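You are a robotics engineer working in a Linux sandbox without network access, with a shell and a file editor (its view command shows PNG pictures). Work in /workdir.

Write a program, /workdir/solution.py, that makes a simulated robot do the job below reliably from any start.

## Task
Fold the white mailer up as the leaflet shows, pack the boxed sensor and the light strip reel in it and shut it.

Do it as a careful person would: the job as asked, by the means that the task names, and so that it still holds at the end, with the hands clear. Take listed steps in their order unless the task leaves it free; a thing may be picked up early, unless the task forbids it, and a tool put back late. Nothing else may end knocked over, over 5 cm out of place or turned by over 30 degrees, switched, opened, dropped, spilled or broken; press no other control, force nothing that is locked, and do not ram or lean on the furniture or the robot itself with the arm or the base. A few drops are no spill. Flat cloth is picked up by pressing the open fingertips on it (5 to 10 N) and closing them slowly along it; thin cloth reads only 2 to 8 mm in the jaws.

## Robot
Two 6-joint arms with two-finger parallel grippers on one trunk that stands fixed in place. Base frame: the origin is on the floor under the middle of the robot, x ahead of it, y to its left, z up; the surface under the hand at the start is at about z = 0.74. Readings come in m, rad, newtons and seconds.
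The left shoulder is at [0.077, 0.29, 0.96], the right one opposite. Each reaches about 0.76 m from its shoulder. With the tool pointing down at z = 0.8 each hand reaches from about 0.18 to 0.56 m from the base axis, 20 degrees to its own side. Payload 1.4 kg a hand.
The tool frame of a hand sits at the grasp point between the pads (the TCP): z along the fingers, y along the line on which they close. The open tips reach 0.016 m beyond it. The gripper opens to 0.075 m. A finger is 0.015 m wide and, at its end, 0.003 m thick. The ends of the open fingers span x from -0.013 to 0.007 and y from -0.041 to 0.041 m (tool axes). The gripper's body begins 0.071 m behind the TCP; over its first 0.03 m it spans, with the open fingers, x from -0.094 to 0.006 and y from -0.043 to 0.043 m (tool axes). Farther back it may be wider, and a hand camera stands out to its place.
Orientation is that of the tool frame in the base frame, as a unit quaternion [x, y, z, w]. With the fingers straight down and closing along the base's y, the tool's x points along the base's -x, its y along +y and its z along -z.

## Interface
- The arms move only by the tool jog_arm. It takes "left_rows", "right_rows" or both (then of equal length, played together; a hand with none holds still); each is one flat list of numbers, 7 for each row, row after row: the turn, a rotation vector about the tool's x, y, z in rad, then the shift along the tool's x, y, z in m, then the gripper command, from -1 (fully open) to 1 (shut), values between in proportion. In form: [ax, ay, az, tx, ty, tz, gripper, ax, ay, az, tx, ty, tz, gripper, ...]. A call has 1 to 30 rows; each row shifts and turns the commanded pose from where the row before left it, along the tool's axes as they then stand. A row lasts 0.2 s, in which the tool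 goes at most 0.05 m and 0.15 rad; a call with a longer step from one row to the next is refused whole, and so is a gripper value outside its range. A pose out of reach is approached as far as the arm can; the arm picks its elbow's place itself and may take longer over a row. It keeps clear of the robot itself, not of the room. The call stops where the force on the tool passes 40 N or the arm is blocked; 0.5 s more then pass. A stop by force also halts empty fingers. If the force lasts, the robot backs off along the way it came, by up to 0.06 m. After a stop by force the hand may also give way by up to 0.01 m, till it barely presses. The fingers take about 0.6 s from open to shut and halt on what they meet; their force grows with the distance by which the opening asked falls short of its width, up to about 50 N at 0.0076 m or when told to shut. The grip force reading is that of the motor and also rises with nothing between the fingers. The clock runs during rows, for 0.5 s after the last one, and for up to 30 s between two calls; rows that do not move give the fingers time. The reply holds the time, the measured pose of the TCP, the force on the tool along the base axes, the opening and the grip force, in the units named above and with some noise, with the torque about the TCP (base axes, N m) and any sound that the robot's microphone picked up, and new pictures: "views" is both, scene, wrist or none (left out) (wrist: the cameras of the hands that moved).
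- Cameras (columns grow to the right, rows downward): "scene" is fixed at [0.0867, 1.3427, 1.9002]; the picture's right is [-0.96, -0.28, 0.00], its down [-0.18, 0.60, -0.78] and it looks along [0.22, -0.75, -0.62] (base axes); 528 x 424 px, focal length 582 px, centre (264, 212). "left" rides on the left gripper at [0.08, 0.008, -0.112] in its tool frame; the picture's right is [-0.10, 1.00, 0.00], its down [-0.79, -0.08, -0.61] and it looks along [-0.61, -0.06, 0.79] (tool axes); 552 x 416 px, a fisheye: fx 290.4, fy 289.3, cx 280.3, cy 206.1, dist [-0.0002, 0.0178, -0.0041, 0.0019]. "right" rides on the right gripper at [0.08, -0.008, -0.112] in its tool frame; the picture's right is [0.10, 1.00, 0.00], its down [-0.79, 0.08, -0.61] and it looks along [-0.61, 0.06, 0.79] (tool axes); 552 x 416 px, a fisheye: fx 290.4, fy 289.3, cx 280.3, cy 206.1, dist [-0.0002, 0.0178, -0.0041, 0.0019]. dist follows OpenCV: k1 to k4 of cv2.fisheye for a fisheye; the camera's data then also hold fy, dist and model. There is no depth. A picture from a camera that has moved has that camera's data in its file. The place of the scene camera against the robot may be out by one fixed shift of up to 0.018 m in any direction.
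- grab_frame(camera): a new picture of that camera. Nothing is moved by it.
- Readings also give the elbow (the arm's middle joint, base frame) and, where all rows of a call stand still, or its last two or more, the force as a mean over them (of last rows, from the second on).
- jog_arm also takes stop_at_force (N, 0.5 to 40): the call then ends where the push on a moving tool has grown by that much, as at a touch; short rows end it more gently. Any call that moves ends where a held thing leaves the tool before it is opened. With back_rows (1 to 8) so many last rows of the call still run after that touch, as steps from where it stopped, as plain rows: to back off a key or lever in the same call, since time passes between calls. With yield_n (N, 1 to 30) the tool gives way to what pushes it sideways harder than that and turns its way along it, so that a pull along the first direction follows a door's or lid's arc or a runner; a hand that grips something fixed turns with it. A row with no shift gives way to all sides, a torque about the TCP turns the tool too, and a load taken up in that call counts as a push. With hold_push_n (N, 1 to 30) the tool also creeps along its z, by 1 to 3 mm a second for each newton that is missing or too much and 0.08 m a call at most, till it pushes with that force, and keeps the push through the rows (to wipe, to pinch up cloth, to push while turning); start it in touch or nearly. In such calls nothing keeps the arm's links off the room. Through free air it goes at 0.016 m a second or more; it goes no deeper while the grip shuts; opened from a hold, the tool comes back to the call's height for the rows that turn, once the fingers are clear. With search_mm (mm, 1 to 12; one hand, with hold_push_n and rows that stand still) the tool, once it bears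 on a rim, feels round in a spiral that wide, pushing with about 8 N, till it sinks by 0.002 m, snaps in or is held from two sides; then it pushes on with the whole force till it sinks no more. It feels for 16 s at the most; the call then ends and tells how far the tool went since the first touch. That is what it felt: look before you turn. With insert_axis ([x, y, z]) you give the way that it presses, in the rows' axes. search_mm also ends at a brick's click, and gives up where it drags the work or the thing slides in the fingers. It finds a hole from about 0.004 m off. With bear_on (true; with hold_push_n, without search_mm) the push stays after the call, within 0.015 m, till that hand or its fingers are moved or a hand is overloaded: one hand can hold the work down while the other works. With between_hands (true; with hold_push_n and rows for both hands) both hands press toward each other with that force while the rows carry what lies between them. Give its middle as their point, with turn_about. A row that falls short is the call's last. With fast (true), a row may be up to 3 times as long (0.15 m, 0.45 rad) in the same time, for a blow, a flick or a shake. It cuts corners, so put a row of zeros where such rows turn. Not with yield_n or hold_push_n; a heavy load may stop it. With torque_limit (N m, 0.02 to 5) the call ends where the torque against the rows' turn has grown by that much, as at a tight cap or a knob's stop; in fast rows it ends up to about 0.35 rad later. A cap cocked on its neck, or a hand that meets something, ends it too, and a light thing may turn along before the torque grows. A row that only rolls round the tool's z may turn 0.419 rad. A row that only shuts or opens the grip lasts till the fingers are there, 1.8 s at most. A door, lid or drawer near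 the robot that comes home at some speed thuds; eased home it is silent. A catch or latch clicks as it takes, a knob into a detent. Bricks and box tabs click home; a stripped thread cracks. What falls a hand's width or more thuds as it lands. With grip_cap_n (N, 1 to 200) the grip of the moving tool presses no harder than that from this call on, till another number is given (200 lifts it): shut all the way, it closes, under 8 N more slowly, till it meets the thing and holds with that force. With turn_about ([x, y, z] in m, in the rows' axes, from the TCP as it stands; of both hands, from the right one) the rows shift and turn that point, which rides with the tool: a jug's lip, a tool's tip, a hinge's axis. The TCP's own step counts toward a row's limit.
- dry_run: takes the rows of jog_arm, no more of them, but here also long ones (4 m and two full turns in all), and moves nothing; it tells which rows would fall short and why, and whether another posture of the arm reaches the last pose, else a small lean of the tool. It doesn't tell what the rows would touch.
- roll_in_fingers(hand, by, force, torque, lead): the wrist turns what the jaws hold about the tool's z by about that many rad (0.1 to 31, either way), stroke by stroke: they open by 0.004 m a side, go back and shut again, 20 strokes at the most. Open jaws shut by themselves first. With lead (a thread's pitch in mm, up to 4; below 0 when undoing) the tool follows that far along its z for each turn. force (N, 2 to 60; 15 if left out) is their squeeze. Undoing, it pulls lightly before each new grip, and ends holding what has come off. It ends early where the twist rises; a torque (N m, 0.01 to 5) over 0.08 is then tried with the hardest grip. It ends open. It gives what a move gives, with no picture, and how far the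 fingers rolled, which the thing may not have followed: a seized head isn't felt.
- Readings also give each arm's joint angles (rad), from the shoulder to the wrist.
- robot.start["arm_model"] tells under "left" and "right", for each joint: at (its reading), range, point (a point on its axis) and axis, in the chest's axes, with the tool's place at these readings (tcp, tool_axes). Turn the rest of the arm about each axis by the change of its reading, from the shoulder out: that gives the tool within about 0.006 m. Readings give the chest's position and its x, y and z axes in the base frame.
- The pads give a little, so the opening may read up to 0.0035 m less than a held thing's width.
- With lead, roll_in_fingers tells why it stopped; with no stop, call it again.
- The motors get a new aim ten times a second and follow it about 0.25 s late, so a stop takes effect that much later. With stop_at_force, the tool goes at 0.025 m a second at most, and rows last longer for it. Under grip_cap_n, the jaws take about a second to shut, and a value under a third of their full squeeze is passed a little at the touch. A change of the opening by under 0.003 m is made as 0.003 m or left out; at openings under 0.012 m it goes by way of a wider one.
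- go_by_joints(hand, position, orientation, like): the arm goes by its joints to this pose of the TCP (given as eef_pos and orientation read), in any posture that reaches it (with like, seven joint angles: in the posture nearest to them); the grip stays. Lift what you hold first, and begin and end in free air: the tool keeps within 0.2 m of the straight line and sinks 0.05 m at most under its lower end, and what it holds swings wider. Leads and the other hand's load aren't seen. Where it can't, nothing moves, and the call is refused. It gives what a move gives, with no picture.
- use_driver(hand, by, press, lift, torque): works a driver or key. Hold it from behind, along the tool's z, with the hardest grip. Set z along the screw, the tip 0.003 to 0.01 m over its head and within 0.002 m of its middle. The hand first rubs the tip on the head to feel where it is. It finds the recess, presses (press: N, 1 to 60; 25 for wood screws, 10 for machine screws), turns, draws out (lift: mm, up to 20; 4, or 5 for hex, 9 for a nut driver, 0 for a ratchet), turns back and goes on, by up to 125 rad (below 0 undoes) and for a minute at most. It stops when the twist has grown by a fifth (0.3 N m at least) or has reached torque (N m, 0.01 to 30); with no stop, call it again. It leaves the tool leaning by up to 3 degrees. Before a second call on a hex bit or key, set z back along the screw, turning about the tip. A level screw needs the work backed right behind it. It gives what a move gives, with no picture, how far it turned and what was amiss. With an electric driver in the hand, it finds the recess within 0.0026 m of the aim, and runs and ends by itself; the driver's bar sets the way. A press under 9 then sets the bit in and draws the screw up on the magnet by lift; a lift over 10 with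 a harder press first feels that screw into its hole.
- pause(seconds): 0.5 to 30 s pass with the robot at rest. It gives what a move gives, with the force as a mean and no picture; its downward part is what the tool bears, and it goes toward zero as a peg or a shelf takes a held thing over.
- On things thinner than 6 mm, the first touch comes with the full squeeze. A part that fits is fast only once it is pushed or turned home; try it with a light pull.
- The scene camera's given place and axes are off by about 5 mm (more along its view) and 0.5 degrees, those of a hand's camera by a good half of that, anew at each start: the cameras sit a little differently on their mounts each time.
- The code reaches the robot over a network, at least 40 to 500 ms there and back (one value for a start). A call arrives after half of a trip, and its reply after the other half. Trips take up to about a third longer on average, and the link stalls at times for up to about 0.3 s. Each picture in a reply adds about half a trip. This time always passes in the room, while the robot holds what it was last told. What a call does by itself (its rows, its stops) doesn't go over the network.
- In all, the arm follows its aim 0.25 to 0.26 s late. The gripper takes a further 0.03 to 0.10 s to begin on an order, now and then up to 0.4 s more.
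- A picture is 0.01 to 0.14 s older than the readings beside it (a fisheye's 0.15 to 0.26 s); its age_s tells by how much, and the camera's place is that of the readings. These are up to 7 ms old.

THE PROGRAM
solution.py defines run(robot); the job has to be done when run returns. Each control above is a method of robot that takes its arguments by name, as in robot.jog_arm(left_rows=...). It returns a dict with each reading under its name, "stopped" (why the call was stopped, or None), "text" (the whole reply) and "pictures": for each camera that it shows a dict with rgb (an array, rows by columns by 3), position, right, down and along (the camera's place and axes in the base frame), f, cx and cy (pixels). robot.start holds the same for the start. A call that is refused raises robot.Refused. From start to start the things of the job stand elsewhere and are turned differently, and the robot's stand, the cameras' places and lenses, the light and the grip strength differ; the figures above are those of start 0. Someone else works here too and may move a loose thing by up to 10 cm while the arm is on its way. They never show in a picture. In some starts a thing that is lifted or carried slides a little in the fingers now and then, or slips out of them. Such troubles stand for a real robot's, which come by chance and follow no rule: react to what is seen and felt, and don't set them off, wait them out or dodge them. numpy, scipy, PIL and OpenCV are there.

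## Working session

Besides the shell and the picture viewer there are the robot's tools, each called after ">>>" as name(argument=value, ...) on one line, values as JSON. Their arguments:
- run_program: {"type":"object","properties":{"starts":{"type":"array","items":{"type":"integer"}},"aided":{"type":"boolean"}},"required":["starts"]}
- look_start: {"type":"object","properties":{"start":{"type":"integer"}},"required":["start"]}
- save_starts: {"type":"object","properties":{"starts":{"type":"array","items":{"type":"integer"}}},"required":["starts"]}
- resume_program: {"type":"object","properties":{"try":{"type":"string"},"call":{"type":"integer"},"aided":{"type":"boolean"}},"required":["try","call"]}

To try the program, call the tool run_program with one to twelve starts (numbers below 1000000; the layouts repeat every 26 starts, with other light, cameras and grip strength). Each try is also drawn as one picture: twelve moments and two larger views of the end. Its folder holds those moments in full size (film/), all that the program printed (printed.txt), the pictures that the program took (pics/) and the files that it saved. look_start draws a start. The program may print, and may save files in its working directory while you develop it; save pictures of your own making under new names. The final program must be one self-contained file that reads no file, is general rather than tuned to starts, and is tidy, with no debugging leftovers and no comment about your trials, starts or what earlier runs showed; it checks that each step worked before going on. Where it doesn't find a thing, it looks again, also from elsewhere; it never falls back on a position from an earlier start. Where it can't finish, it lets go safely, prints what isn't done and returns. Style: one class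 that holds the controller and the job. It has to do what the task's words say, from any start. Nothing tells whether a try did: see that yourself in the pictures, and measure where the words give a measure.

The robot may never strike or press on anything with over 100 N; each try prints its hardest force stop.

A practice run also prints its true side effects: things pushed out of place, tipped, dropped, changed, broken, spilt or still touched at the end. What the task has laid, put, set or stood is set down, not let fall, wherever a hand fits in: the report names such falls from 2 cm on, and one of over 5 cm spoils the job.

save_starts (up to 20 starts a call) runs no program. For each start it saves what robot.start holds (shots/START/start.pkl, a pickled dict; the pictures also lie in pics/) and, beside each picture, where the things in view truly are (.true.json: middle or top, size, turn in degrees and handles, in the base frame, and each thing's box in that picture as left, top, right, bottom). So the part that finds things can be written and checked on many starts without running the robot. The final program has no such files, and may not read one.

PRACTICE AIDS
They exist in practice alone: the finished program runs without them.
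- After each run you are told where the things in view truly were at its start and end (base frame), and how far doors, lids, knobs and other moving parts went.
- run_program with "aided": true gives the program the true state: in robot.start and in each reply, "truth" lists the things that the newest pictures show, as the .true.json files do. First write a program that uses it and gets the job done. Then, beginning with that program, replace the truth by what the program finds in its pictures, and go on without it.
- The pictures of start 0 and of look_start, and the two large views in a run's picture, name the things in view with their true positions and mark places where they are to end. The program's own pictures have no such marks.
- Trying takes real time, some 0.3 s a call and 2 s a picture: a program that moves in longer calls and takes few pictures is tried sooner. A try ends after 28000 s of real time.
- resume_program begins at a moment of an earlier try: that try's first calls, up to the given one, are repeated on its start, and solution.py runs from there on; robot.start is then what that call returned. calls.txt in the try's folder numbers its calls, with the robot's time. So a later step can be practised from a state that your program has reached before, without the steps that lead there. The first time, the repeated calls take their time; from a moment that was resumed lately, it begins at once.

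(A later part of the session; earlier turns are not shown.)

```bash
cd /workdir; cat src/d_fold.py
```

```text
    # ---------------------------------------------------------------- the front and back walls

    def ear_path(self, angles, push=7.0):
        """Places, tool axes and forces with which the right jaws, holding the front ear, swing the front wall."""
        path = []
        for angle in angles:
            ear, slant = np.interp(angle, [0, 50], [45, 30]), np.interp(angle, [0, 20, 60], [10, 20, 45])
            place = self.on_card(("front ear", -1), (-95, -104, -1.5), {"front": angle, ("front ear", -1): ear})[0]
            path.append((place, about(Y, angle) @ tool(0, slant, ear - 90), push * about(Y, angle) @ Z))
        return zip(*path)

    def start_front(self):
        """Lifts the front wall by its ear, so that its edge stays off the table."""
        self.shovel(-1, -95, 141.5, 90, 10, 25)
        self.point[-1] = TIP - 1.5 * Y
        self.set_jaws(-1, 0, 30, 4)
        self.note("gap", self.gap(-1), self.where(-1))
        self.follow(-1, *self.ear_path([8, 18, 30, 44, 56, 66]))
        self.note("peak", self.where(-1), peek=1)
        self.follow(-1, *self.ear_path([50, 34], push=1))
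        self.assume("front", 28)
        self.assume(("front ear", -1), 20)
        self.set_jaws(-1, 16, rest=1)
        self.back_out(-1, 55, 25)

    def front_path(self, angles, push=None):
        """Places, tool axes and forces with which the shut right fingers swing the front wall.

        Up to half way they push on its free edge, which friction then carries up; farther on they push on its face.
        """
        path = []
        for angle in angles:
            axes = about(Y, -np.interp(angle, [40, 90, 140], [17, 5, -8])) @ tool(90, 28)
            edge, card = self.on_card("front", (-119, -55, -1.5), {"front": angle})
            face = self.on_card("front", (-106, -55, -5), {"front": angle})[0]
            depth = min(14, (edge[2] - 3) / -axes[2, 2])
            share, force = np.interp(angle, [75, 95], [0, 1]), push or np.interp(angle, [120, 145, 162], [4.5, 10, 20])
            along = np.interp(angle, [20, 45, 70], [5.5, 3.5, 0]) * card[:, 0]
            path.append(((1 - share) * (edge + axes @ [0, 3.5 + depth / 7, depth]) + share * face, axes, force * card[:, 2] + along))
        return zip(*path)

    def crease_front(self):
        """Folds the front wall nearly onto the floor, from where it springs back to upright."""
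        start = self.angle("front")
        angles = [start] + [angle for angle in (18, 25, 34, 46, 60, 74, 88, 104, 120, 134, 144, 152, 158, 162) if angle > start + 3]
        places, axes, forces = self.front_path(angles)
        self.point[-1] = lowest_edge(axes[0])
        self.settle(-1, [places[0] + [-8, 0, 50], places[0] - 8 * X], axes[0], 0, tolerance=2)
        self.move(-1, places[0], force=3 * X, stride=3, rest=0)
        self.follow(-1, places[1:], axes[1:], forces[1:], stride=6)
        self.robot.pause(seconds=2)
        self.note("peak", self.where(-1), peek=1)
        self.follow(-1, *self.front_path([150, 128, 104, 80], push=1))
        self.assume("front", 90)
        for s in HAND:
            self.assume(("front ear", s), -36, 12)
        self.move(-1, [self.where(-1) + [-10, 0, 50], (-60, -45, 130)], force=(0, 0, 0))

    def fold_front(self):
        spans = {"front": (0, 110), ("front ear", -1): (-55, 45)}
        for _ in self.until_bent("front", 80):
            started = self.angle("front") > 14
            if not started:
                self.align(self.bench(112), FLAT_GRIPS)
                self.hover({1: self.aside(1)})
                self.start_fold(("front ear", -1))
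            self.hover({1: ((20, 55, 85), tool(0, 8, 30), 0), -1: ((-95, -170, 90), tool(0, 10, -45), 25)})
            self.see(1)
            self.pin(1, 20, 25, tool(0, 8, 30), 28)
            if not started:
                self.start_front()
            self.hover({-1: ((-120, -100, 110), tool(60, 25), 0)})
            self.see(-1, spans)
            if self.angle("front") > 14:
                self.crease_front()
                self.see(-1, spans)
            self.let_go(1)

    def wing_path(self, angles, push=2.2):
        """Places, tool axes and forces with which the left jaws, as a fork round a wing of the lid, swing the back wall."""
        path = []
        for angle in angles:
            wing = np.interp(angle, [0, 10, 20, 40, 60, 80, 100, 130, 150], [45, 35, 25, 20, 15, 5, 0, -10, -16])
            slant = np.interp(angle, [0, 10, 20, 40, 60, 80, 140], [-25, -20, -10, 5, 15, 35, 45])
            place = self.on_card(("wing", 1), (185, 96, -1.5), {"back": angle, "lid": 0, ("wing", 1): wing})[0]
            path.append((place, about(Y, -angle) @ tool(0, -slant, 90 - wing), push * about(Y, -angle) @ Z))
        return zip(*path)

    def start_back(self):
        """Lifts the back wall half way while the right hand holds the floor down, and keeps the wing in the left jaws."""
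        self.start_fold(("wing", 1))
        self.hover({1: ((185, 170, 90), tool(0, 25, 45), 0), -1: ((-10, -20, 110), tool(0, 18), 75)})
        self.see(-1)
        self.press(-1, -10, -10, tool(0, 18), 20)
        self.shovel(1, 185, 136, 82, 25, 25)
        self.follow(1, *self.wing_path([3, 10, 20, 34, 50, 68, 84]))
        self.follow(1, *self.wing_path([66, 48], push=0.5))
        self.assume("back", 46)
        self.let_go(-1)

    def fork_wing(self):
        """Puts the left jaws round the wing of a back wall that is partly up."""
        (place,), (axes,), _ = self.wing_path([self.angle("back")])
        gap = np.interp(self.angle("back"), [15, 40], [40, 66])
        self.hover({1: (place + [0, 110, 30], axes, gap)})
        self.settle(1, [place - 60 * axes[:, 2], place], tolerance=3)
        self.set_jaws(1, 9)

    def fold_back(self):
        """Folds the back wall far over, from where it springs back to nearly upright."""
        for _ in self.until_bent("back", 60):
            self.start_back() if self.angle("back") < 15 else self.fork_wing()
            self.hover({-1: ((0, -150, 75), tool(0, 10, -35), 0)})
            self.look(-1)
            self.pin(-1, 0, -149, tool(0, 10, -35), 28)
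            self.follow(1, *self.wing_path([a for a in (48, 68, 88, 106, 122, 134, 143, 149) if a > self.angle("back") + 8]))
            self.note("peak", peek=-1)
            self.robot.pause(seconds=3)
            self.follow(1, *self.wing_path([130, 105, 80], push=0.7))
            self.assume("back", 76)
            self.assume(("wing", 1), 7)
            self.back_out(1, 65, 30)
            self.let_go(-1)
            self.hover({s: ((-15, s * 200, 140), tool(0, 12, s * 30), 0) for s in HAND})
            self.see(1, {"back": (0, 110), ("wing", 1): (-30, 50)})

    # ---------------------------------------------------------------- the ears

    def back_ear_path(self, s, angles, push=2.5):
        """Places, tool axes and forces with which shut fingers swing a back ear in."""
        path = []
        for angle in angles:
            share = np.clip(angle / 135, 0, 1)
            place, card = self.on_card(("back ear", s), (71, s * 130, -7), {("back ear", s): angle})
            path.append((place, tool(s * 15 * share, 38 * share, s * (43 - 15 * share)), push * card[:, 2]))
        return zip(*path)

    def fold_back_ear(self, s):
        start = self.angle(("back ear", s))
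        places, axes, forces = self.back_ear_path(s, [start] + [a for a in (20, 42, 64, 86, 106, 124, 140, 152) if a > start + 8])
        clear = places[0] - 12 * unit(forces[0])
        self.hover({s: (clear - 70 * axes[0][:, 2] + 30 * Z, axes[0], 0)})
        self.settle(s, [clear - 30 * axes[0][:, 2], clear], tolerance=2)
        self.follow(s, places[1:], axes[1:], forces[1:])
        self.note("peak", peek=s)
        self.follow(s, *self.back_ear_path(s, [125, 98, 70], push=0.5))
        self.assume(("back ear", s), 76)
        self.assume("back", self.angle("back"))
        self.back_out(s, 90)

    def front_ear_path(self, s, angles, wall=None):
        """Places and tool axes of jaws that hold a front ear from above."""
        path = []
        for angle in angles:
            place, card = self.on_card(("front ear", s), (-93, s * 124, 0), {("front ear", s): angle, "front": wall or self.angle("front")})
            path.append((place, card @ np.c_[-s * Y, -s * Z, X]))
        return zip(*path)

    def fold_front_ear(self, s):
        start = max(self.angle(("front ear", s)) + 20, -10)
        (place, _), (_, axes) = self.front_ear_path(s, [start, max(start, 22)])
        self.hover({s: (place - 70 * axes[:, 2], axes, 60)})
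        self.settle(s, place, tolerance=2.5)
        self.set_jaws(s, 0, 20, 5)
        self.note("gap", self.gap(s))
        self.move(s, *self.front_ear_path(s, [a for a in range(30, 160, 18) if a > start], 87), swing=0.14, rest=4)
        self.note("peak", peek=-s)
        self.move(s, *self.front_ear_path(s, [135, 115], 87), swing=0.14, rest=0)
        self.move(s, *self.front_ear_path(s, [100, 85], 92), swing=0.14)
        self.assume(("front ear", s), 85)
        self.touched = True
        self.set_jaws(s, 30)
        self.move(s, self.where(s) + 60 * Z)

    def fold_ears(self, s):
        """Turns in both ears of one side while the other hand holds the blank down."""
        back, front = ("back ear", s), ("front ear", s)
        if self.angle(back) > 62 and self.angle(front) > 70:
            return
        self.hover({hand: ((-15, hand * 200, 140), tool(0, 12, hand * 30), 0) for hand in HAND})
        self.see(-s)
        self.pin(-s, -15, -s * 149, tool(0, 12, -s * 32), 26)
        self.see(s, {front: (-55, 100)})
        for _ in self.until_bent(back, 62):
            self.fold_back_ear(s)
            self.see(s, {"back": (40, 100), back: (-10, 110)})
        for _ in self.until_bent(front, 70):
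            self.fold_front_ear(s)
            self.see(s, {front: (-55, 110)})
        self.let_go(-s)

    # ---------------------------------------------------------------- the side walls

    def hold_by_ear(self, s):
        """Takes a back ear and presses it onto the floor, which holds the mailer with its back wall upright."""
        def place(wall, ear):
            return self.on_card(("back ear", s), (88, s * 127, 0), {"back": wall, ("back ear", s): ear})[0]

        for _ in range(3):
            self.hover({s: ((-20, s * 90, 140), tool(0, 22), 34)})
            self.see(s)
            wall = self.angle("back")
            start, axes = place(wall, self.angle(("back ear", s))), tool(0, np.interp(wall, [62, 92], [22, 38]))
            self.settle(s, [start - 70 * axes[:, 2], start], axes, tolerance=2.5)
            self.set_jaws(s, 0, 35, 5)
            self.note("gap", self.gap(s))
            if self.gap(s) > 0.4:
                self.move(s, [place(80, 88), place(92, 88), place(92, 88)], tool(0, 38, -s * 3), [-X, -X - 4 * Z, -10 * Z], stride=8)
                self.assume("back", 85, 6)
                self.assume(("back ear", s), 92, 6)
                return
            self.release(s)
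        raise Unfinished("the mailer could not be held by its ear")

    def hold_by_wall(self, s, x, z, tilt, goal):
        """Takes a finished side wall from above, slides the tray to a pose, and holds it down there."""
        axes, place = tool(0, tilt), np.array([x, s * 90, z])
        for _ in range(3):
            self.hover({s: (place + [-15, s * 10, 70], axes, 36)})
            self.see(s)
            self.settle(s, [place + [-8, 0, 45], place], tolerance=2)
            self.set_jaws(s, 0, 45, 5)
            self.note("gap", self.gap(s))
            if 5 < self.gap(s) < 14:
                place = self.where(s)
                if self.off(goal) > 1:
                    self.forget(POSE, goal, [4, 4, 0.04])
                self.move(s, [place] * 2, axes, [0 * Z, -10 * Z], stride=8, swing=0.05)
                return
            self.release(s)
        raise Unfinished("the mailer could not be held by its wall")

    def release(self, s):
        """Lets go of the ear or wall that a hand holds."""
        self.move(s, self.where(s), force=(0, 0, 0), rest=0)
        self.set_jaws(s, 32)
        self.move(s, self.where(s) + [-20, 0, 70], rest=0)

    def side_path(self, s, angles, push=2.3):
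        """Places, tool axes and forces with which the jaws, as a fork round the inner wall, swing the outer wall."""
        path = []
        for angle in angles:
            inner, tilt = np.interp(angle, [0, 40], [45, 10]), np.interp(angle, [14, 74], [15, ROLL_TILT + 3])
            place = self.on_card(("inner", s), (-5, s * 178, -1.5), {("outer", s): angle, ("top", s): 0, ("inner", s): inner})[0]
            path.append((place, tool(0, tilt, s * (90 - angle - inner)), push * about(X, s * angle) @ Z))
        return zip(*path)

    def start_side(self, s):
        """Lifts the outer wall to upright, from where it springs back half way."""
        self.shovel(s, -5, 221, 164, 15, 45)
        self.follow(s, *self.side_path(s, [5, 14, 26, 42, 58, 74, 88]))
        self.note("peak", peek=-s)
        self.follow(s, *self.side_path(s, [66, 44], push=0.4))
        self.assume(("outer", s), 42)
        self.assume(("inner", s), 19)
        self.back_out(s, 75, 25)

    def roll_path(self, s):
        """Places of the inner fingertip, tool axes, forces and openings for rolling the inner wall over and down.

        The stiff crease on top of the outer wall gives first only while the finger pushes close to it.
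        """
        steps = [  # outer, top and inner angle, distance from the inner crease, lean, opening, force
            (self.angle(("outer", s)) - 14, 0, 20, 16, 68, 0, 0), (56, 2, 22, 15, 66, 0, 2), (72, 2, 22, 15, 60, 20, 2.2),
            (89, 4, 23, 15, 52, 45, 2.5), (90, 10, 28, 14, 48, 45, 6), (90, 20, 31, 14, 46, 45, 10), (90, 38, 31, 14, 45, 45, 12),
            (90, 56, 31, 14, 45, 45, 13), (90, 74, 31, 14, 45, 45, 13.5), (90, 90, 33, 14, 42, 45, 14), (90, 85, 40, 26, 36, 48, 6),
            (90, 85, 50, 38, 26, 46, 4), (90, 85, 66, 42, 14, 32, 3)]
        path = []
        for outer, top, inner, along, lean, gap, force in steps:
            top, inner = max(top, self.angle(("top", s))), max(inner, self.angle(("inner", s)))
            angles = {("outer", s): outer, ("top", s): top, ("inner", s): inner}
            place, card = self.on_card(("inner", s), (ROLL_X, s * (163 + along), -1.5), angles)
            path.append((place, tool(0, ROLL_TILT, s * lean), force * (card[:, 2] if top + inner < 100 else -Z), gap))
        return zip(*path)

    def roll_side(self, s):
        places, axes, forces, gaps = self.roll_path(s)
        self.point[s] = TIP
        self.move(s, [(ROLL_X, s * 250, self.where(s)[2]), places[0] - 50 * axes[0][:, 2], places[0]], axes[0], jaws=0)
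        self.follow(s, places[1:], axes[1:], forces[1:], gaps[1:], finger=-s)
        for gap, lean, y in (24, 8, 81), (18, 2, 84):
            self.point[s] = TIP - s * gap / 2 * Y
            self.move(s, (ROLL_X, s * y, 16), tool(0, ROLL_TILT, s * lean), -2 * Z, jaws=gap, stride=2, rest=0)

    def straddle_side(self, s):
        """Puts the open jaws over a side whose inner wall hangs down but is not locked."""
        self.hover({s: ((ROLL_X - 10, s * 80, 110), tool(0, ROLL_TILT), 66)})
        self.settle(s, [(ROLL_X, s * 80, 70), (ROLL_X, s * 80, 22)], tolerance=3, stride=15)
        self.move(s, (ROLL_X, s * 90, 18), jaws=24, stride=2)

    def squeeze_side(self, s):
        """Squeezes the inner wall against the outer one, which brings its tabs to their slots."""
        self.set_jaws(s, 0, 35, 5)
        self.note("squeezed", self.gap(s), self.where(s), side=s)
        self.point[s] = TIP
        place = self.where(s)
        if self.gap(s) > 12:
            place[1:] = s * 88, place[2] + 4
            self.move(s, place, force=(0, 0, 0), rest=3)
            self.note("eased", self.gap(s), self.where(s), side=s)
        self.move(s, place, tool(0, ROLL_TILT, -s * 6), -12 * Z, swing=0.05, rest=2)
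        self.note("leant", self.gap(s), self.where(s), side=s)
        self.move(s, place, force=-2 * Z)
        self.set_jaws(s, 26, rest=3)
        self.note("open", self.gap(s), self.where(s), side=s)
        for name, degrees in ("outer", 90), ("top", 78), ("inner", 101), ("front ear", 90), ("back ear", 90):
            self.assume((name, s), degrees, 3)
        self.move(s, [(ROLL_X, s * 90, 25), (ROLL_X, s * 90, 90)], tool(0, ROLL_TILT), (0, 0, 0), rest=2)

    def click_side(self, s):
        """Presses the tabs home from the top of the wall."""
        axes = tool(0, ROLL_TILT)
        self.point[s] = lowest_edge(axes)
        self.settle(s, (ROLL_X, s * 88, 75), axes, 0)
        self.move(s, (ROLL_X, s * 88, 68), stride=3, rest=0)
        self.move(s, [(ROLL_X, s * 88, 67)] * 3, force=np.outer([-6, -13, -20], Z), rest=2)
        self.note("pressed", self.where(s), side=s)
        self.let_go(s, 40)
        self.assume(("top", s), 89, 3)
        self.assume(("inner", s), 90, 3)

    def fold_side(self, s):
        """Rolls one side over its ears until its tabs click home, while the other hand holds the mailer."""
        outer, top, inner = (("outer", s), ("top", s), ("inner", s))
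        beside = (-5, s * 240, 110), tool(0, 15, s * 45), 25
        if s in self.locked:
            return
        if not self.locked:
            self.align(self.bench(62), SIDE_GRIPS)
        self.hover({s: beside})
        self.hold_by_wall(-s, -12, 35, 32, self.bench(62)) if -s in self.locked else self.hold_by_ear(-s)
        self.see(s)
        for _ in self.until(lambda: s in self.locked, f"the tabs of the {HAND[s]} side do not click home"):
            for _ in self.until_bent(outer, 25):
                self.start_fold(inner)
                self.hover({s: beside})
                self.start_side(s)
                self.see(s, {outer: (0, 95)})
            self.clicks = 0
            self.straddle_side(s) if self.angle(top) + self.angle(inner) > 135 else self.roll_side(s)
            self.squeeze_side(s)
            if self.look(s):
                self.click_side(s)
            if self.clicks:
                self.locked.add(s)
            else:
                self.hover({s: beside})
                self.see(s, {outer: (20, 95), top: (0, 100), inner: (0, 110)})
        self.release(-s)
```

```bash
cd /workdir; cat src/e_lid.py src/g_run.py src/z_dev.py
```

```text
    # ---------------------------------------------------------------- shutting

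    def tuck_path(self, s, steps, push):
        """Places, tool axes and forces with which jaws that hold the tuck flap give it and the lid these angles."""
        path = []
        for lid, tuck in steps:
            place = self.on_card("tuck", (264, s * 53, 0), {"lid": lid, "tuck": tuck})[0]
            slope = max(lid + tuck, 0)
            path.append((place, about(Y, -slope) @ tool(-s * 90, np.interp(slope, [0, 75], [64, 52])), push * about(Y, -lid) @ X))
        return zip(*path)

    def fold_tuck(self, s):
        lid, tuck = self.angle("lid"), self.angle("tuck")
        (place,), (axes,), _ = self.tuck_path(s, [(lid, tuck)], 0)
        self.hover({s: (place - 70 * axes[:, 2], axes, 56)})
        self.settle(s, place, tolerance=3)
        self.set_jaws(s, 0, 45, 5)
        self.note("gap", self.gap(s))
        steps = [(np.interp(angle, [tuck, 115], [lid, -38]), angle) for angle in np.linspace(tuck, 115, 6)[1:]]
        self.move(s, *self.tuck_path(s, steps, 3.5), swing=0.1, rest=6)
        self.note("peak", self.where(s), peek=-s)
        self.move(s, *self.tuck_path(s, [(-22, 88), (-6, 62)], 0), swing=0.14)
        self.assume("tuck", 60)
        self.assume("lid", -10)
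        self.set_jaws(s, 30)
        self.back_out(s, 70)

    def wing_swing(self, s):
        """Places of the front fingertip, forces and openings with which it swings a wing in."""
        start, lid, path = self.angle(("wing", s)), self.angle("lid"), []
        for angle in [start - 22, start] + [a for a in (20, 36, 52, 68, 84, 100, 116, 132) if a > start + 8]:
            push, radius = np.interp(angle - start, [0, 25], [0, 3.8]), np.interp(angle, [20, 52, 84, 116], [39, 40, 37, 34])
            give = 3.2 * push * max(np.cos(np.radians(angle)), 0) + np.interp(angle, [100, 132], [0, max(3 - lid, 0)])
            place, card = self.on_card(("wing", s), (173, s * (82 + radius), -3.5), {"lid": lid + give, ("wing", s): angle})
            path.append((place, push * card[:, 2], np.interp(angle, [20, 66, 84, 100, 116, 132], [36, 58, 58, 50, 39, 33])))
        return zip(*path)

    def fold_wing(self, s, axes):
        """The front finger swings a wing round, the rear one passes behind the lid, and the jaws crease the wing against it."""
        places, forces, gaps = self.wing_swing(s)
        self.point[s] = TIP + s * gaps[0] / 2 * Y
        self.move(s, places[0] - 45 * axes[:, 2], axes, (0, 0, 0), gaps[0], rest=2)
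        self.look(s)
        lid, (places, forces, gaps) = self.angle("lid"), self.wing_swing(s)
        self.settle(s, places[0], tolerance=3)
        self.follow(s, places[1:], axes, forces[1:], gaps[1:], finger=s, within=3.5)
        self.note("swung", places[-1] - self.where(s), peek=s)
        rear = self.on_card("lid", (177, s * 52, -1.5), {"lid": 3})[0]
        self.point[s] = TIP - s * 11 * Y
        self.move(s, rear, force=(0, -s * 2, 0), jaws=22, stride=5)
        self.set_jaws(s, 0, 25, 10)
        self.note("creased", self.gap(s), self.where(s), peek=s)
        self.point[s] = TIP - s * 37 * Y
        self.move(s, rear + 10 * X, force=(0, 0, 0), jaws=74, stride=8)
        self.back_out(s, 75)
        self.assume(("wing", s), 88, 5)
        self.assume("lid", (lid + 3) / 2, 5)

    def fold_flaps(self, s):
        """Turns in the tuck flap and one wing of the lid while the other hand holds the tray."""
        wing, flipped = ("wing", s), about(Y, -9) @ tool(-s * 99, 52) @ about(Z, 180)
        if self.angle("tuck") >= 48 and self.angle(wing) >= 86:
            return
        beside = (30, s * 200, 210), tool(-s * 75, 50), 75
        self.hover({s: beside})
        self.hold_by_wall(-s, -22, 44, 45, self.bench(80))
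        self.see(s, {"lid": (-35, 25)})
        for _ in self.until_bent("tuck", 48):
            self.fold_tuck(s)
            self.hover({s: beside})
            self.see(s, {"lid": (-35, 25), "tuck": (0, 100)})
        self.hover({s: ((50, s * 210, 180), flipped, 36)})
        for _ in self.until_bent(wing, 86):
            self.see(s, {wing: (-30, 110)})
            self.fold_wing(s, flipped)
            self.hover({s: ((30, s * 180, 175), flipped, 60)})
            self.see(s, {"lid": (-25, 25), wing: (-10, 115)})
        self.hover({s: ((30, s * 230, 180), flipped, 60)})
        self.hover({s: beside})
        self.release(-s)

    def corner_path(self, s, steps):
        """Places of the front fingertip on the tuck flap, tool axes, forces, and openings that put the rear one on the lid."""
        path = []
        for lid, tuck, play in steps:
            angles, pitch = {"lid": lid, "tuck": tuck}, np.interp(lid, [0, 20, 70], [3, 3, 38])
            place, flap = self.on_card("tuck", (273, s * 15, -1.5), angles)
            corner, top = self.on_card("lid", (229.5, 0, -1.5), angles)
            gap = (place - corner) @ top[:, 2] / np.cos(np.radians(lid - pitch)) + play
            force = np.interp(tuck, [60, 115], [0, 4.5]) * flap[:, 2] + 3 * (play == 0) * top[:, 2]
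            path.append((place, about(Y, -pitch) @ tool(-s * 90, 35), force, min(gap, 72)))
        return zip(*path)

    def lower_lid(self, s):
        """Holds the tuck flap well in while the lid comes down, until it is behind the front wall, and presses the lid home."""
        lid, tuck = self.angle("lid"), self.angle("tuck")
        steps = [(lid, tuck - 20, 30)] + [(lid + 2, angle, 22) for angle in np.linspace(tuck + 5, 120, 4)]
        steps += [(angle, 122, 0) for angle in (8, 18, 28, 40, 52, 62, 69) if angle > lid + 2]
        places, axes, forces, gaps = self.corner_path(s, steps)
        self.point[s] = TIP - s * gaps[0] / 2 * Y
        self.settle(s, [places[0] + [0, s * 40, 25], places[0]], axes[0], gaps[0], tolerance=3)
        self.follow(s, places[1:], axes[1:], forces[1:], gaps[1:], finger=-s)
        self.note("lowered", self.gap(s), peek=-s)
        self.point[s] = TIP + s * gaps[-1] / 2 * Y
        for lid, pitch, gap in (72, 22, 56), (78, 8, 66), (86, 0, 70), (90, 0, 70):
            place, top = self.on_card("lid", (193, s * 15, -4), {"lid": lid})
            self.point[s] = TIP + s * gap / 2 * Y
            self.move(s, place, about(Y, -pitch) @ tool(-s * 90, 35), 5 * top[:, 2], gap, stride=6, rest=0)
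            self.note("pushed", place - self.where(s), peek=-s)
        self.move(s, [place] * 2, force=np.outer([-12, -20], Z), rest=3)
        self.note("pressed", place - self.where(s), peek=-s)
        self.let_go(s, 60)
        self.assume("lid", 90, 2)
        self.assume("tuck", 90, 2)

    def shut(self):
        for s in HAND:
            self.fold_flaps(s)
        for _ in self.until_bent("lid", 80, tries=3):
            self.hover({1: ((-10, 170, 230), tool(-80, 30), 70), -1: ((-40, -230, 180), tool(30, 20), 75)})
            self.see(-1)
            self.see(1)
            self.lower_lid(1)
            self.overview({"lid": (0, 95)})

    # ---------------------------------------------------------------- the job

    def prepare(self):
        """Finds everything and clears the room that the blank needs."""
        if not any(self.survey(rise) for rise in (0, 50, -40)):
            raise Unfinished("the flat mailer is not to be seen")
        self.note("table", self.table_edge, self.table_end, *self.items.values())
        for name in ITEMS:
            self.make_room(name)

    def fold(self):
        self.fold_front()
        if self.angle("back") < 15:
            self.align(self.bench(62), SIDE_GRIPS)
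            for s in -1, 1:
                self.hover({-s: self.aside(-s)})
                self.start_fold(("inner", s))
        self.fold_back()
        for s in -1, 1:
            self.fold_ears(s)
        for s in -1, 1:
            self.fold_side(s)

    def retire(self):
        """Lets go of everything and takes both hands out of the way."""
        for s in HAND:
            self.move(s, self.where(s), force=(0, 0, 0), rest=0)
            self.set_jaws(s, min(max(self.gap(s) + 20, self.jaws[s]), 75))
            self.let_go(s, np.clip(130 - self.where(s)[2], 10, 90))
        for s in HAND:
            self.hover({s: self.aside(s)})

    def work(self):
        steps = [("finding the things", self.prepare), ("folding the mailer", self.fold), ("packing it", self.fill), ("shutting it", self.shut)]
        try:
            while steps:
                steps[0][1]()
                steps.pop(0)
        except (Unfinished, self.robot.Refused) as trouble:
            print(f"Stopped because {trouble}. Not done: {', '.join(name for name, _ in steps)}.")
        self.retire()


def run(robot):
    MailerJob(robot).work()

import pickle, os, glob, traceback
np.set_printoptions(precision=1, suppress=True, linewidth=200)
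TRUE={'front':'front wall','back':'back wall','lid':'lid','tuck':'tuck flap'}; SHORT={'front':'F','back':'B','lid':'LID','tuck':'TUCK'}
for _s in HAND:
    for _n,_t,_k in (('front ear','front ear','fe'),('back ear','back ear','be'),('outer','outer wall','o'),('top','wall top','t'),('inner','inner wall','i'),('wing','lid wing','w')):
        TRUE[_n,_s]=HAND[_s]+' '+_t; SHORT[_n,_s]=HAND[_s][0].upper()+_k
class Spy:
    def __init__(s,r,j): s.r=r; s.j=j; s.start=r.start; s.Refused=r.Refused
    def __getattr__(s,n):
        def f(**k):
            o=getattr(s.r,n)(**k); s.j.calls+=1; s.j.soak(o)
            if n=='jog_arm':
                x=[l for l in o['text'].split('\n') if l and not l.startswith(('left_','right_','t:','chest','pictures','stops so')) and 'joints allow' not in l]
                if x or o['stopped']: print('   !!',s.j.calls,str(x)[:170])
            return o
        return f
class Dev(MailerJob):
    def __init__(s,robot):
        s.calls=0; s.truth={}; s.shots=[]; s.fresh=set(); s.quiet=False; s.trace=0; s.peeks=True; s.said={}; s.lastck=-9; s.stop_at=None
        super().__init__(Spy(robot,s))
        if robot.start['t']>0:
            key=lambda f:(round(abs(float(f[12:].split('_')[0])-robot.start['t'])*0.01+abs(float(f[12:-4].split('_')[1])-robot.start['left_eef_pos'][0]),3),-os.path.getmtime(f))
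            s.__dict__.update(pickle.load(open(min(glob.glob('/workdir/ck/*.pkl'),key=key),'rb'))); s.quiet=False; s.lastck=s.calls
        s.soak(robot.start)
    def soak(s,r):
        for t in r.get('truth',[]) or []:
            n=t['name'].replace('white mailer ',''); s.truth[n]=t; s.fresh.add(n)
        seen={t['name'].replace('white mailer ',''):t for t in r.get('truth',[]) or []}
        for w in('front','back'):
            for h in HAND:
                e=seen.get(TRUE[w+' ear',h])
                if e and TRUE[w] not in seen and 'white mailer' in s.truth:
                    x=np.array(e['axis'])*h*(1 if w=='back' else -1); d=np.radians(s.truth['white mailer']['yaw']+90)
                    s.truth[TRUE[w]]=dict(s.truth.get(TRUE[w],{}),now=np.degrees(np.arctan2(x[2],(x[0]*np.cos(d)+x[1]*np.sin(d))*(1 if w=='back' else -1)))); s.fresh.add(TRUE[w])
    def ck(s,name=''):
        if s.calls==s.lastck: print('==',name); return
        s.reading=s.robot.pause(seconds=0.5); s.lastck=s.calls
        pickle.dump({k:v for k,v in s.__dict__.items() if k not in('robot','reading','shots','trace','peeks','quiet','stop_at','lastck','said')},open('/workdir/ck/%.2f_%.4f.pkl'%(s.reading['t'],s.reading['left_eef_pos'][0]),'wb'))
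        print('== CK',name,s.calls,s.reading['t'])
    def make_view(s,h,pic):
        s.shots.append(dict(cam=HAND[h],pic=pic,tag=str(s.calls),read={k:v for k,v in s.reading.items() if k not in('pictures','truth')},truth=dict(s.truth),fresh=set(s.fresh),state=s.state.copy(),cov=s.cov.copy(),rising={k:v.copy() for k,v in s.rising.items()},white=dict(s.white),touched=s.touched))
        return super().make_view(h,pic)
    def peek(s,*cams,tag='peek'):
        s.fresh=set()
        for c in cams:
            p=s.robot.grab_frame(camera=HAND.get(c,c))['pictures'][HAND.get(c,c)]
            if c in HAND: w=dict(s.white); s.make_view(c,p); s.white=w
            else: s.shots.append(dict(cam=c,pic=p,tag=str(s.calls)))
        s.show(tag)
    def show(s,tag=''):
        m=s.truth.get('white mailer'); a=[]
        for p,n in TRUE.items():
            e=s.angle(p); t=s.truth[n]['now'] if n in s.fresh else None
            if t is not None:
                bad=tag!='peek' and abs(t-e)>4.5
                if bad or abs(t-s.said.get(p,0))>2.5: a.append('%s=%d'%(SHORT[p],round(t))+('(%d)!'%round(e) if bad else '')); s.said[p]=t
            elif not m and abs(e-s.said.get(p,0))>3.5 and tag!='peek': a.append('%s~%d'%(SHORT[p],round(e))); s.said[p]=e
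        err=''
        if m and 'white mailer' in s.fresh:
            h=s.frame()[1]; err='d %s %.1f'%(np.round((np.array(m['centre'])*1000-s.frame()[0])@h+[0,3,0])[:2].astype(int),(m['yaw']+90-np.degrees(s.state[2])+180)%360-180)+(' tilt %d'%m['tilt'] if m['tilt'] else '')
        print('  #%d'%(len(s.shots)-1),tag,' '.join(a),'| %.0f %.0f %.1f'%(*s.state[:2],np.degrees(s.state[2])),err)
    def look(s,h,spans={},widely=False):
        s.fresh=set(); ok=super().look(h,spans,widely); s.shots[-1].update(spans=spans,ok=ok,after=s.state.copy())
        s.show(HAND[h][0].upper()+('look' if ok else 'LOOKFAIL')); return ok
    def note(s,tag,*v,peek=None,trace=None,side=None,seen=None):
        if seen is not None: s.seen=seen; return
        if s.quiet or (trace and not s.trace): return
        if trace and s.trace>1: s.fresh=set(); [s.robot.grab_frame(camera=c) for c in ('scene',HAND[-trace])]; tag=' '.join('%s=%d'%(SHORT[p],round(s.truth[n]['now'])) for p,n in TRUE.items() if n in s.fresh and abs(s.truth[n]['now']-s.angle(p))>3)
        if side and s.truth: s.robot.grab_frame(camera=HAND[side]); v=(*v,[s.truth.get(TRUE[p,side],{}).get('now',0) for p in ('outer','top','inner')])
        print('  ',tag,*[np.round(x*1.,2) if np.ndim(x)==0 else np.round(x,1) for x in v])
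        if peek is not None and s.peeks and s.truth: s.peek(peek)
    def say(s,h): print('  ',HAND[h][0],s.where(h),'F',np.array(s.reading[HAND[h]+'_force'])@s.frame()[1],'g%.1f'%s.gap(h))
def _stage(n):
    def f(s,*a):
        name=n+(str(a) if a else '').replace(',','')
        s.ck(name)
        assert name!=s.stop_at
        return getattr(MailerJob,n)(s,*a)
    setattr(Dev,n,f)
for _n in('make_room','fold_front','fold_back','fold_ears','fold_side','pack','fold_flaps','lower_lid'): _stage(_n)
def rest(j):
    j.fold(); j.fill(); j.shut(); j.retire()
def run(robot):
    j=Dev(robot)
    try: exp(j)
    except AssertionError: print('ASSERT')
    except Unfinished as e: print('UNFINISHED',e); j.peek('scene',1,-1)
    finally: pickle.dump(j.shots,open('shots.pkl','wb'))
```

```bash
cd /workdir; cat src/f_pack.py; cat dev/off.py; cat dev/view.py
```

```text
    # ---------------------------------------------------------------- the sensor and the reel

    def spot_reel(self, view, floor):
        """Where a black ring round a white label shows, and how clearly."""
        height = floor + ITEMS["reel"]["height"]
        seen, light, white = (self.table_map(view, image, height, 2) for image in (1 + 0 * view["green"], view["rgb"].max(2), view["rgb"].min(2)))
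        offset = 2 * np.mgrid[-22:23, -22:23]
        radius, sector = np.hypot(*offset), np.floor(np.arctan2(*offset) / np.pi * 4) % 8

        def mean(image, mask):
            share = cv2.filter2D(seen, -1, mask / mask.sum())
            return np.where(share > 0.6, cv2.filter2D(image, -1, mask / mask.sum()) / np.maximum(share, 0.6), np.nan)

        ring = np.array([mean(2 * light - white, (abs(radius - 24) < 2.5) & (sector == k)) for k in range(8)])
        around = np.array([mean(2 * light - white, (abs(radius - 39) < 4) & (sector == k)) for k in range(8)])
        label = mean(np.minimum(2 * white - light, 0.9), radius < 17)
        darkest = np.nan_to_num(ring).sum(0) / np.maximum(np.isfinite(ring).sum(0), 1)
        score = np.nan_to_num(label - (darkest + np.nan_to_num(ring).max(0)) / 2) * ((around > ring + 0.08).sum(0) >= 5)
        row, column = np.unravel_index(score.argmax(), score.shape)
        return (np.array([2.0 * row, 2.0 * column - 700, 0]), score.max()) if score.max() > 0.2 else None

    def spot_sensor(self, view, floor):
        """Where the outline of a blue carton fits, and how well."""
        red, green, blue = np.moveaxis(view["rgb"], 2, 0)
        item = ITEMS["sensor"]
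        seen, blueness = (self.table_map(view, image, floor + item["height"], 2) for image in (1 + 0 * red, blue - (red + 3 * green) / 4))
        density = cv2.blur(((blueness > 0.2) * 1.0)[:420], (25, 25))
        if density.max() < 0.3:
            return None
        row, column = np.clip(np.unravel_index(density.argmax(), density.shape), 50, (450, 650))
        seen, blueness = (image[row - 50:row + 50, column - 50:column + 50] for image in (seen, blueness))
        solid = np.zeros((100, 100), np.float32)
        cv2.fillConvexPoly(solid, cv2.convexHull(cv2.findNonZero(np.uint8(blueness > 0.42 * np.percentile(blueness, 96)))), 1)
        eye = self.camera(view, self.state)[1]
        foot = (eye[:2] - [2 * row, 2 * column - 700]) * item["height"] / (eye[2] - TABLE - floor)
        best = 0, None
        for heading in np.radians(np.arange(-90, 90, 2)):
            corners = np.array([(x, y) for x in (-40, 40) for y in (-25, 25)]) @ turn(heading * Z)[:2, :2].T
            shape = np.zeros((81, 81), np.float32)
            cv2.fillConvexPoly(shape, cv2.convexHull(np.int32((np.r_[corners, corners + foot][:, ::-1] / 2 + 40) * 16)), 1, shift=4)
            score = cv2.filter2D((2 * solid - 1) * seen, -1, shape, borderType=cv2.BORDER_CONSTANT) / max(shape.sum(), solid.sum())
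            i, j = np.unravel_index(score.argmax(), score.shape)
            if score.max() > best[0]:
                best = score.max(), np.array([2.0 * (row - 50 + i), 2.0 * (column - 50 + j) - 700, heading])
        return best[::-1] if best[0] > 0.45 else None

    def spot(self, name, view, floor=0.0):
        """The pose (x, y, heading) in the base frame of an item that lies flat, and a score, or None."""
        return (self.spot_sensor if name == "sensor" else self.spot_reel)(view, floor)

    @staticmethod
    def grasp_for(name, pose, tilts):
        """The margin of reach, the hand, and the tool's heading in the base frame and its tilt for taking an item."""
        s, corners, options = 1 if pose[1] > 0 else -1, np.vstack(hand_parts(75)), []
        for heading in np.degrees(pose[2]) + np.array([-180, 0, 180]) if name == "sensor" else range(-75, 76, 15):
            for tilt in tilts:
                axes = tool(heading, tilt)
                places = [np.array([*pose[:2], TABLE + 20]) - back * axes[:, 2] for back in (0, 100)]
                hand = np.vstack([corners @ axes.T + place for place in places])
                trunk = np.maximum(hand[:, 0] - TRUNK_FRONT, hand[:, 2] - TRUNK_TOP).min()
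                margin = min(*(inverse(s, place, axes)[1] for place in places), trunk / 160, 0.35)
                options.append((margin - abs(heading) / 2000 - abs(tilt - CARRY_TILT) / 500, s, heading, tilt))
        return max(options)

    def seek(self, name):
        """Looks for an item where it was last seen, then over the rest of the table."""
        side = np.sign(self.items[name][1] if name in self.items else ITEMS[name]["slot"])
        spots = [self.items[name][:2]] if name in self.items else []
        spots += [(x, s * y) for s in (side, -side) for x, y in ((430, 330), (300, 300), (560, 420), (330, 480), (300, 100))]
        for x, y in spots:
            s = 1 if y > 0 else -1
            place = np.clip(x - 30, 290, 480), s * max(abs(y), 240), 220
            heading = np.degrees(np.arctan2(y - place[1], 150))
            self.hover({-s: self.aside(-s), s: (*self.in_base(place, tool(heading, np.clip((x - 290) / 8, 3, 35))), 75)})
            found = self.spot(name, self.take_view(s))
            if found:
                self.items[name] = found[0]
                return
        raise Unfinished(f"the {name} is not to be seen")

    def pull_near(self, s, name):
        """Slides an item that is too far to take toward the shoulder, under the fingertips."""
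        x, y = self.items[name][:2]
        heading = np.degrees(np.arctan2(y - 300 * s, x - 60))
        place, axes = self.in_base((x, y, ITEMS[name]["height"]), tool(heading, 50))
        way = unit(axes[:, 2] * [-1, -1, 0])
        self.hover({s: (place + 80 * Z, axes, 22)})
        self.point[s] = lowest_edge(axes)
        self.settle(s, place + 10 * Z, tolerance=3)
        self.move(s, place, force=-6 * Z, stride=4, rest=0)
        self.follow(s, [place + step * way for step in range(15, 150, 20)], axes, 3 * way - 6 * Z)
        self.items[name][:2] = (self.frame()[0] + self.frame()[1] @ self.where(s))[:2]
        self.let_go(s, 80)

    def holds(self, s, name):
        return abs(self.gap(s) - ITEMS[name]["width"] + 1.5) < 6

    def take(self, name, tilts):
        """Finds an item and takes it just off the table. Gives the hand that holds it and the tool's tilt."""
        self.hover({s: self.aside(s) for s in HAND})
        known = name in self.items
        for _ in range(10):
            if not known:
                self.seek(name)
            pose = self.items[name]
            margin, s, heading, tilt = self.grasp_for(name, pose, tilts)
            if margin < 0.05 and np.linalg.norm(pose[:2] - [60, 300 * s]) > 480:
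                self.pull_near(s, name)
                known = False
                continue
            place, axes = self.in_base((*pose[:2], 0), tool(heading, tilt))
            self.hover({s: (place + 35 * Z - 60 * axes[:, 2], axes, 75)})
            found = self.spot(name, self.take_view(s))
            self.note("spotted", pose, found[0] if found else 0)
            known = found is not None
            if not known:
                continue
            self.items[name] = found[0]
            if np.linalg.norm(found[0][:2] - pose[:2]) > 12 or abs(np.sin(found[0][2] - pose[2])) > 0.15:
                continue
            heading += np.degrees(np.arctan(np.tan(found[0][2] - pose[2])))
            place, axes = self.in_base((*found[0][:2], 5), tool(heading, tilt))
            place += 11 * axes[:, 2] * [1, 1, 0]
            self.settle(s, [place - 35 * axes[:, 2], place], axes, tolerance=2, stride=15)
            self.set_jaws(s, 0, 12, 8)
            self.move(s, place + 14 * Z, stride=8)
            self.note("taken", self.gap(s), self.where(s) - place, peek=s)
            if self.holds(s, name):
                return s, tilt
            self.set_jaws(s, 75)
            self.let_go(s)
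            known = False
        raise Unfinished(f"the {name} could not be taken")

    def carry(self, s, name, places, axes, stride=25.0):
        """Carries an item through places for as long as it stays in the jaws, and sets it down at the last one."""
        for place, own in zip(places, np.broadcast_to(axes, (len(places), 3, 3))):
            if not self.holds(s, name):
                break
            self.move(s, place, own, stride=stride, rest=0)
            self.items[name] = np.r_[(self.frame()[0] + self.frame()[1] @ self.where(s))[:2], 0]
        held = self.holds(s, name)
        if held:
            self.move(s, places[-1], force=-3 * Z, stride=5, rest=2)
            self.note("down", self.where(s), self.felt(s), self.gap(s), peek=s)
            self.set_jaws(s, ITEMS[name]["width"] + 9, rest=4)
        back = self.frame()[1].T @ self.aim[s][1][:, 2]
        self.move(s, self.where(s) + np.array([25 * Z, 95 * Z - 35 * back]), force=(0, 0, 0))
        return held

    def room_at(self, name, place):
        """How far an item at a place of the base frame is from where the blank, and the hands at its edges, will be."""
        def distance(pose):
            return np.linalg.norm((EDGE_POINT @ turn(pose[2] * Z).T)[:, :2] + pose[:2] - place[:2], axis=1).min()

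        goals = self.bench(112), self.bench(62)
        way = np.linspace([*self.state[:2], wrapped(self.state[2])], goals[0], 12)
        return min(min(map(distance, way)) - 25, min(map(distance, goals)) - 75) - ITEMS[name]["radius"]

    def lies_well(self, name):
        """Whether an item is handy for packing, and out of the way of what is still to be folded."""
        pose = self.items[name]
        return self.grasp_for(name, pose, [CARRY_TILT])[0] > 0.1 and (len(self.locked) == 2 or self.room_at(name, pose) > 0)

    def make_room(self, name):
        """Moves an item to a better place if it needs one."""
        if name not in self.items:
            self.seek(name)
        for _ in self.until(lambda: self.lies_well(name), f"the {name} could not be set aside"):
            s, tilt = self.take(name, (CARRY_TILT, 15, 0, -15))
            spots = [np.array([x, s * y]) for x in np.arange(max(self.table_edge + 70, 360), 500, 20) for y in range(300, 480, 20)]
            spot = max(spots, key=lambda at: min(self.room_at(name, at), 20) - np.linalg.norm(at - self.items[name][:2]) / 20)
            place, axes = self.in_base((*spot, 5), tool(0, tilt))
            self.carry(s, name, np.linspace(self.where(s), place + 14 * Z, 4)[1:].tolist() + [place],
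                       [self.axes(s), self.axes(s), axes, axes])
            self.seek(name)

    def pack(self, name):
        """Sets an item down in its half of the tray. Tells whether it lies there."""
        self.make_room(name)
        s, slot = self.take(name, [CARRY_TILT])[0], ITEMS[name]["slot"]
        level, leaning = tool(0, CARRY_TILT), tool(0, CARRY_TILT, -np.sign(slot) * 8)
        self.move(s, (-10, s * 200, 22), level, rest=2)
        self.look(s, widely=True)
        places = [(-10, s * 160, 88), (-6, slot * 0.7, 88), (0, slot * 0.8, 55), (6, slot, 22), (8, slot, 11)]
        placed = self.carry(s, name, places, [level, level, leaning, leaning, leaning])
        self.hover({s: ((-75, slot, 150), tool(0, 8), 75)})
        self.see(s)
        found = self.spot(name, self.take_view(s), CARD)
        inside = found and (abs(self.in_base((*found[0][:2], 0), np.eye(3))[0][:2]) < [45, 75]).all()
        self.note("inside", placed, self.in_base((*found[0][:2], 0), np.eye(3))[0] if found else 0, found[1] if found else 0)
        return inside or placed

    def fill(self):
        for name in ITEMS:
            for _ in self.until(lambda: name in self.packed, f"the {name} does not stay in the jaws"):
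                if self.pack(name):
                    self.packed.add(name)
import sys,pickle,glob,json,time,warnings,numpy as np
warnings.simplefilter('ignore')
exec(''.join(open('/workdir/src/%s.py'%n).read() for n in('a_head','b_core','c_job','d_fold','e_lid','f_pack','g_run')))
exec(open('/workdir/src/z_dev.py').read().split('class Spy')[0])
class R: pass
def load(run): return pickle.load(open(glob.glob('/workdir/runs/%s*'%run)[0]+'/shots.pkl','rb'))
def job(sh):
    r=R(); r.start=sh['read']; j=MailerJob(r); j.state=sh['state'].copy(); j.cov=sh['cov'].copy(); j.rising=sh['rising']; j.white=dict(sh['white']); s=1 if sh['cam']=='left' else -1
    j.note=lambda *a,seen=None,**k:setattr(j,'seen',seen) if seen else None; j.touched=sh.get('touched',True); j.table_edge=sh.get('edge',228); v=j.make_view(s,sh['pic']); j.take_view=lambda s:v
    return j,s,v
def draw(j,v,state,e=None,sc=1.0,txt=''):
    im=(255*(v['picture']['rgb'][:,:,::-1]/255.)**0.7).astype(np.uint8); im=cv2.resize(im,None,fx=sc,fy=sc,interpolation=cv2.INTER_CUBIC)
    if e is None: e=j.expected_edges(v,state); e['found']=np.ones(len(e['rim']),bool)
    for p,f,r in zip(e['pixel'],e['found'],e['rim']): cv2.circle(im,tuple(np.round((p+0.5)*sc).astype(int)),1,((255,255,0) if r else (0,255,0)) if f else (0,0,255),-1)
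    cv2.putText(im,txt,(4,14),0,0.5,(0,255,255),1,cv2.LINE_AA); return im
def mosaic(ims,cols):
    while len(ims)%cols: ims.append(ims[0]*0)
    cv2.imwrite('/tmp/m.png',np.vstack([np.hstack(ims[i:i+cols]) for i in range(0,len(ims),cols)]))
import sys,pickle,cv2,numpy as np,glob
# usage: view.py run idx-range cols scale
run=glob.glob('/workdir/runs/%s*'%sys.argv[1])[0]
S=pickle.load(open(run+'/shots.pkl','rb'))
idx=eval('np.r_[%s]'%sys.argv[2]) if len(sys.argv)>2 and sys.argv[2]!='all' else range(len(S))
cols=int(sys.argv[3]) if len(sys.argv)>3 else 3
sc=float(sys.argv[4]) if len(sys.argv)>4 else 1
ims=[]
for i in idx:
    if i>=len(S): continue
    im=S[i]['pic']['rgb'][:,:,::-1].copy()
    im=(255*(im/255.)**0.7).astype(np.uint8)
    im=cv2.resize(im,(int(552*sc),int(416*sc)),interpolation=cv2.INTER_AREA if sc<1 else cv2.INTER_CUBIC)
    cv2.putText(im,'%d %s %s'%(i,S[i]['cam'][0],S[i]['tag']),(4,14),0,0.5,(0,255,255),1,cv2.LINE_AA); ims.append(im)
while len(ims)%cols: ims.append(ims[0]*0)
cv2.imwrite('/tmp/m.png',np.vstack([np.hstack(ims[i:i+cols]) for i in range(0,len(ims),cols)]))
print(len(S))
```

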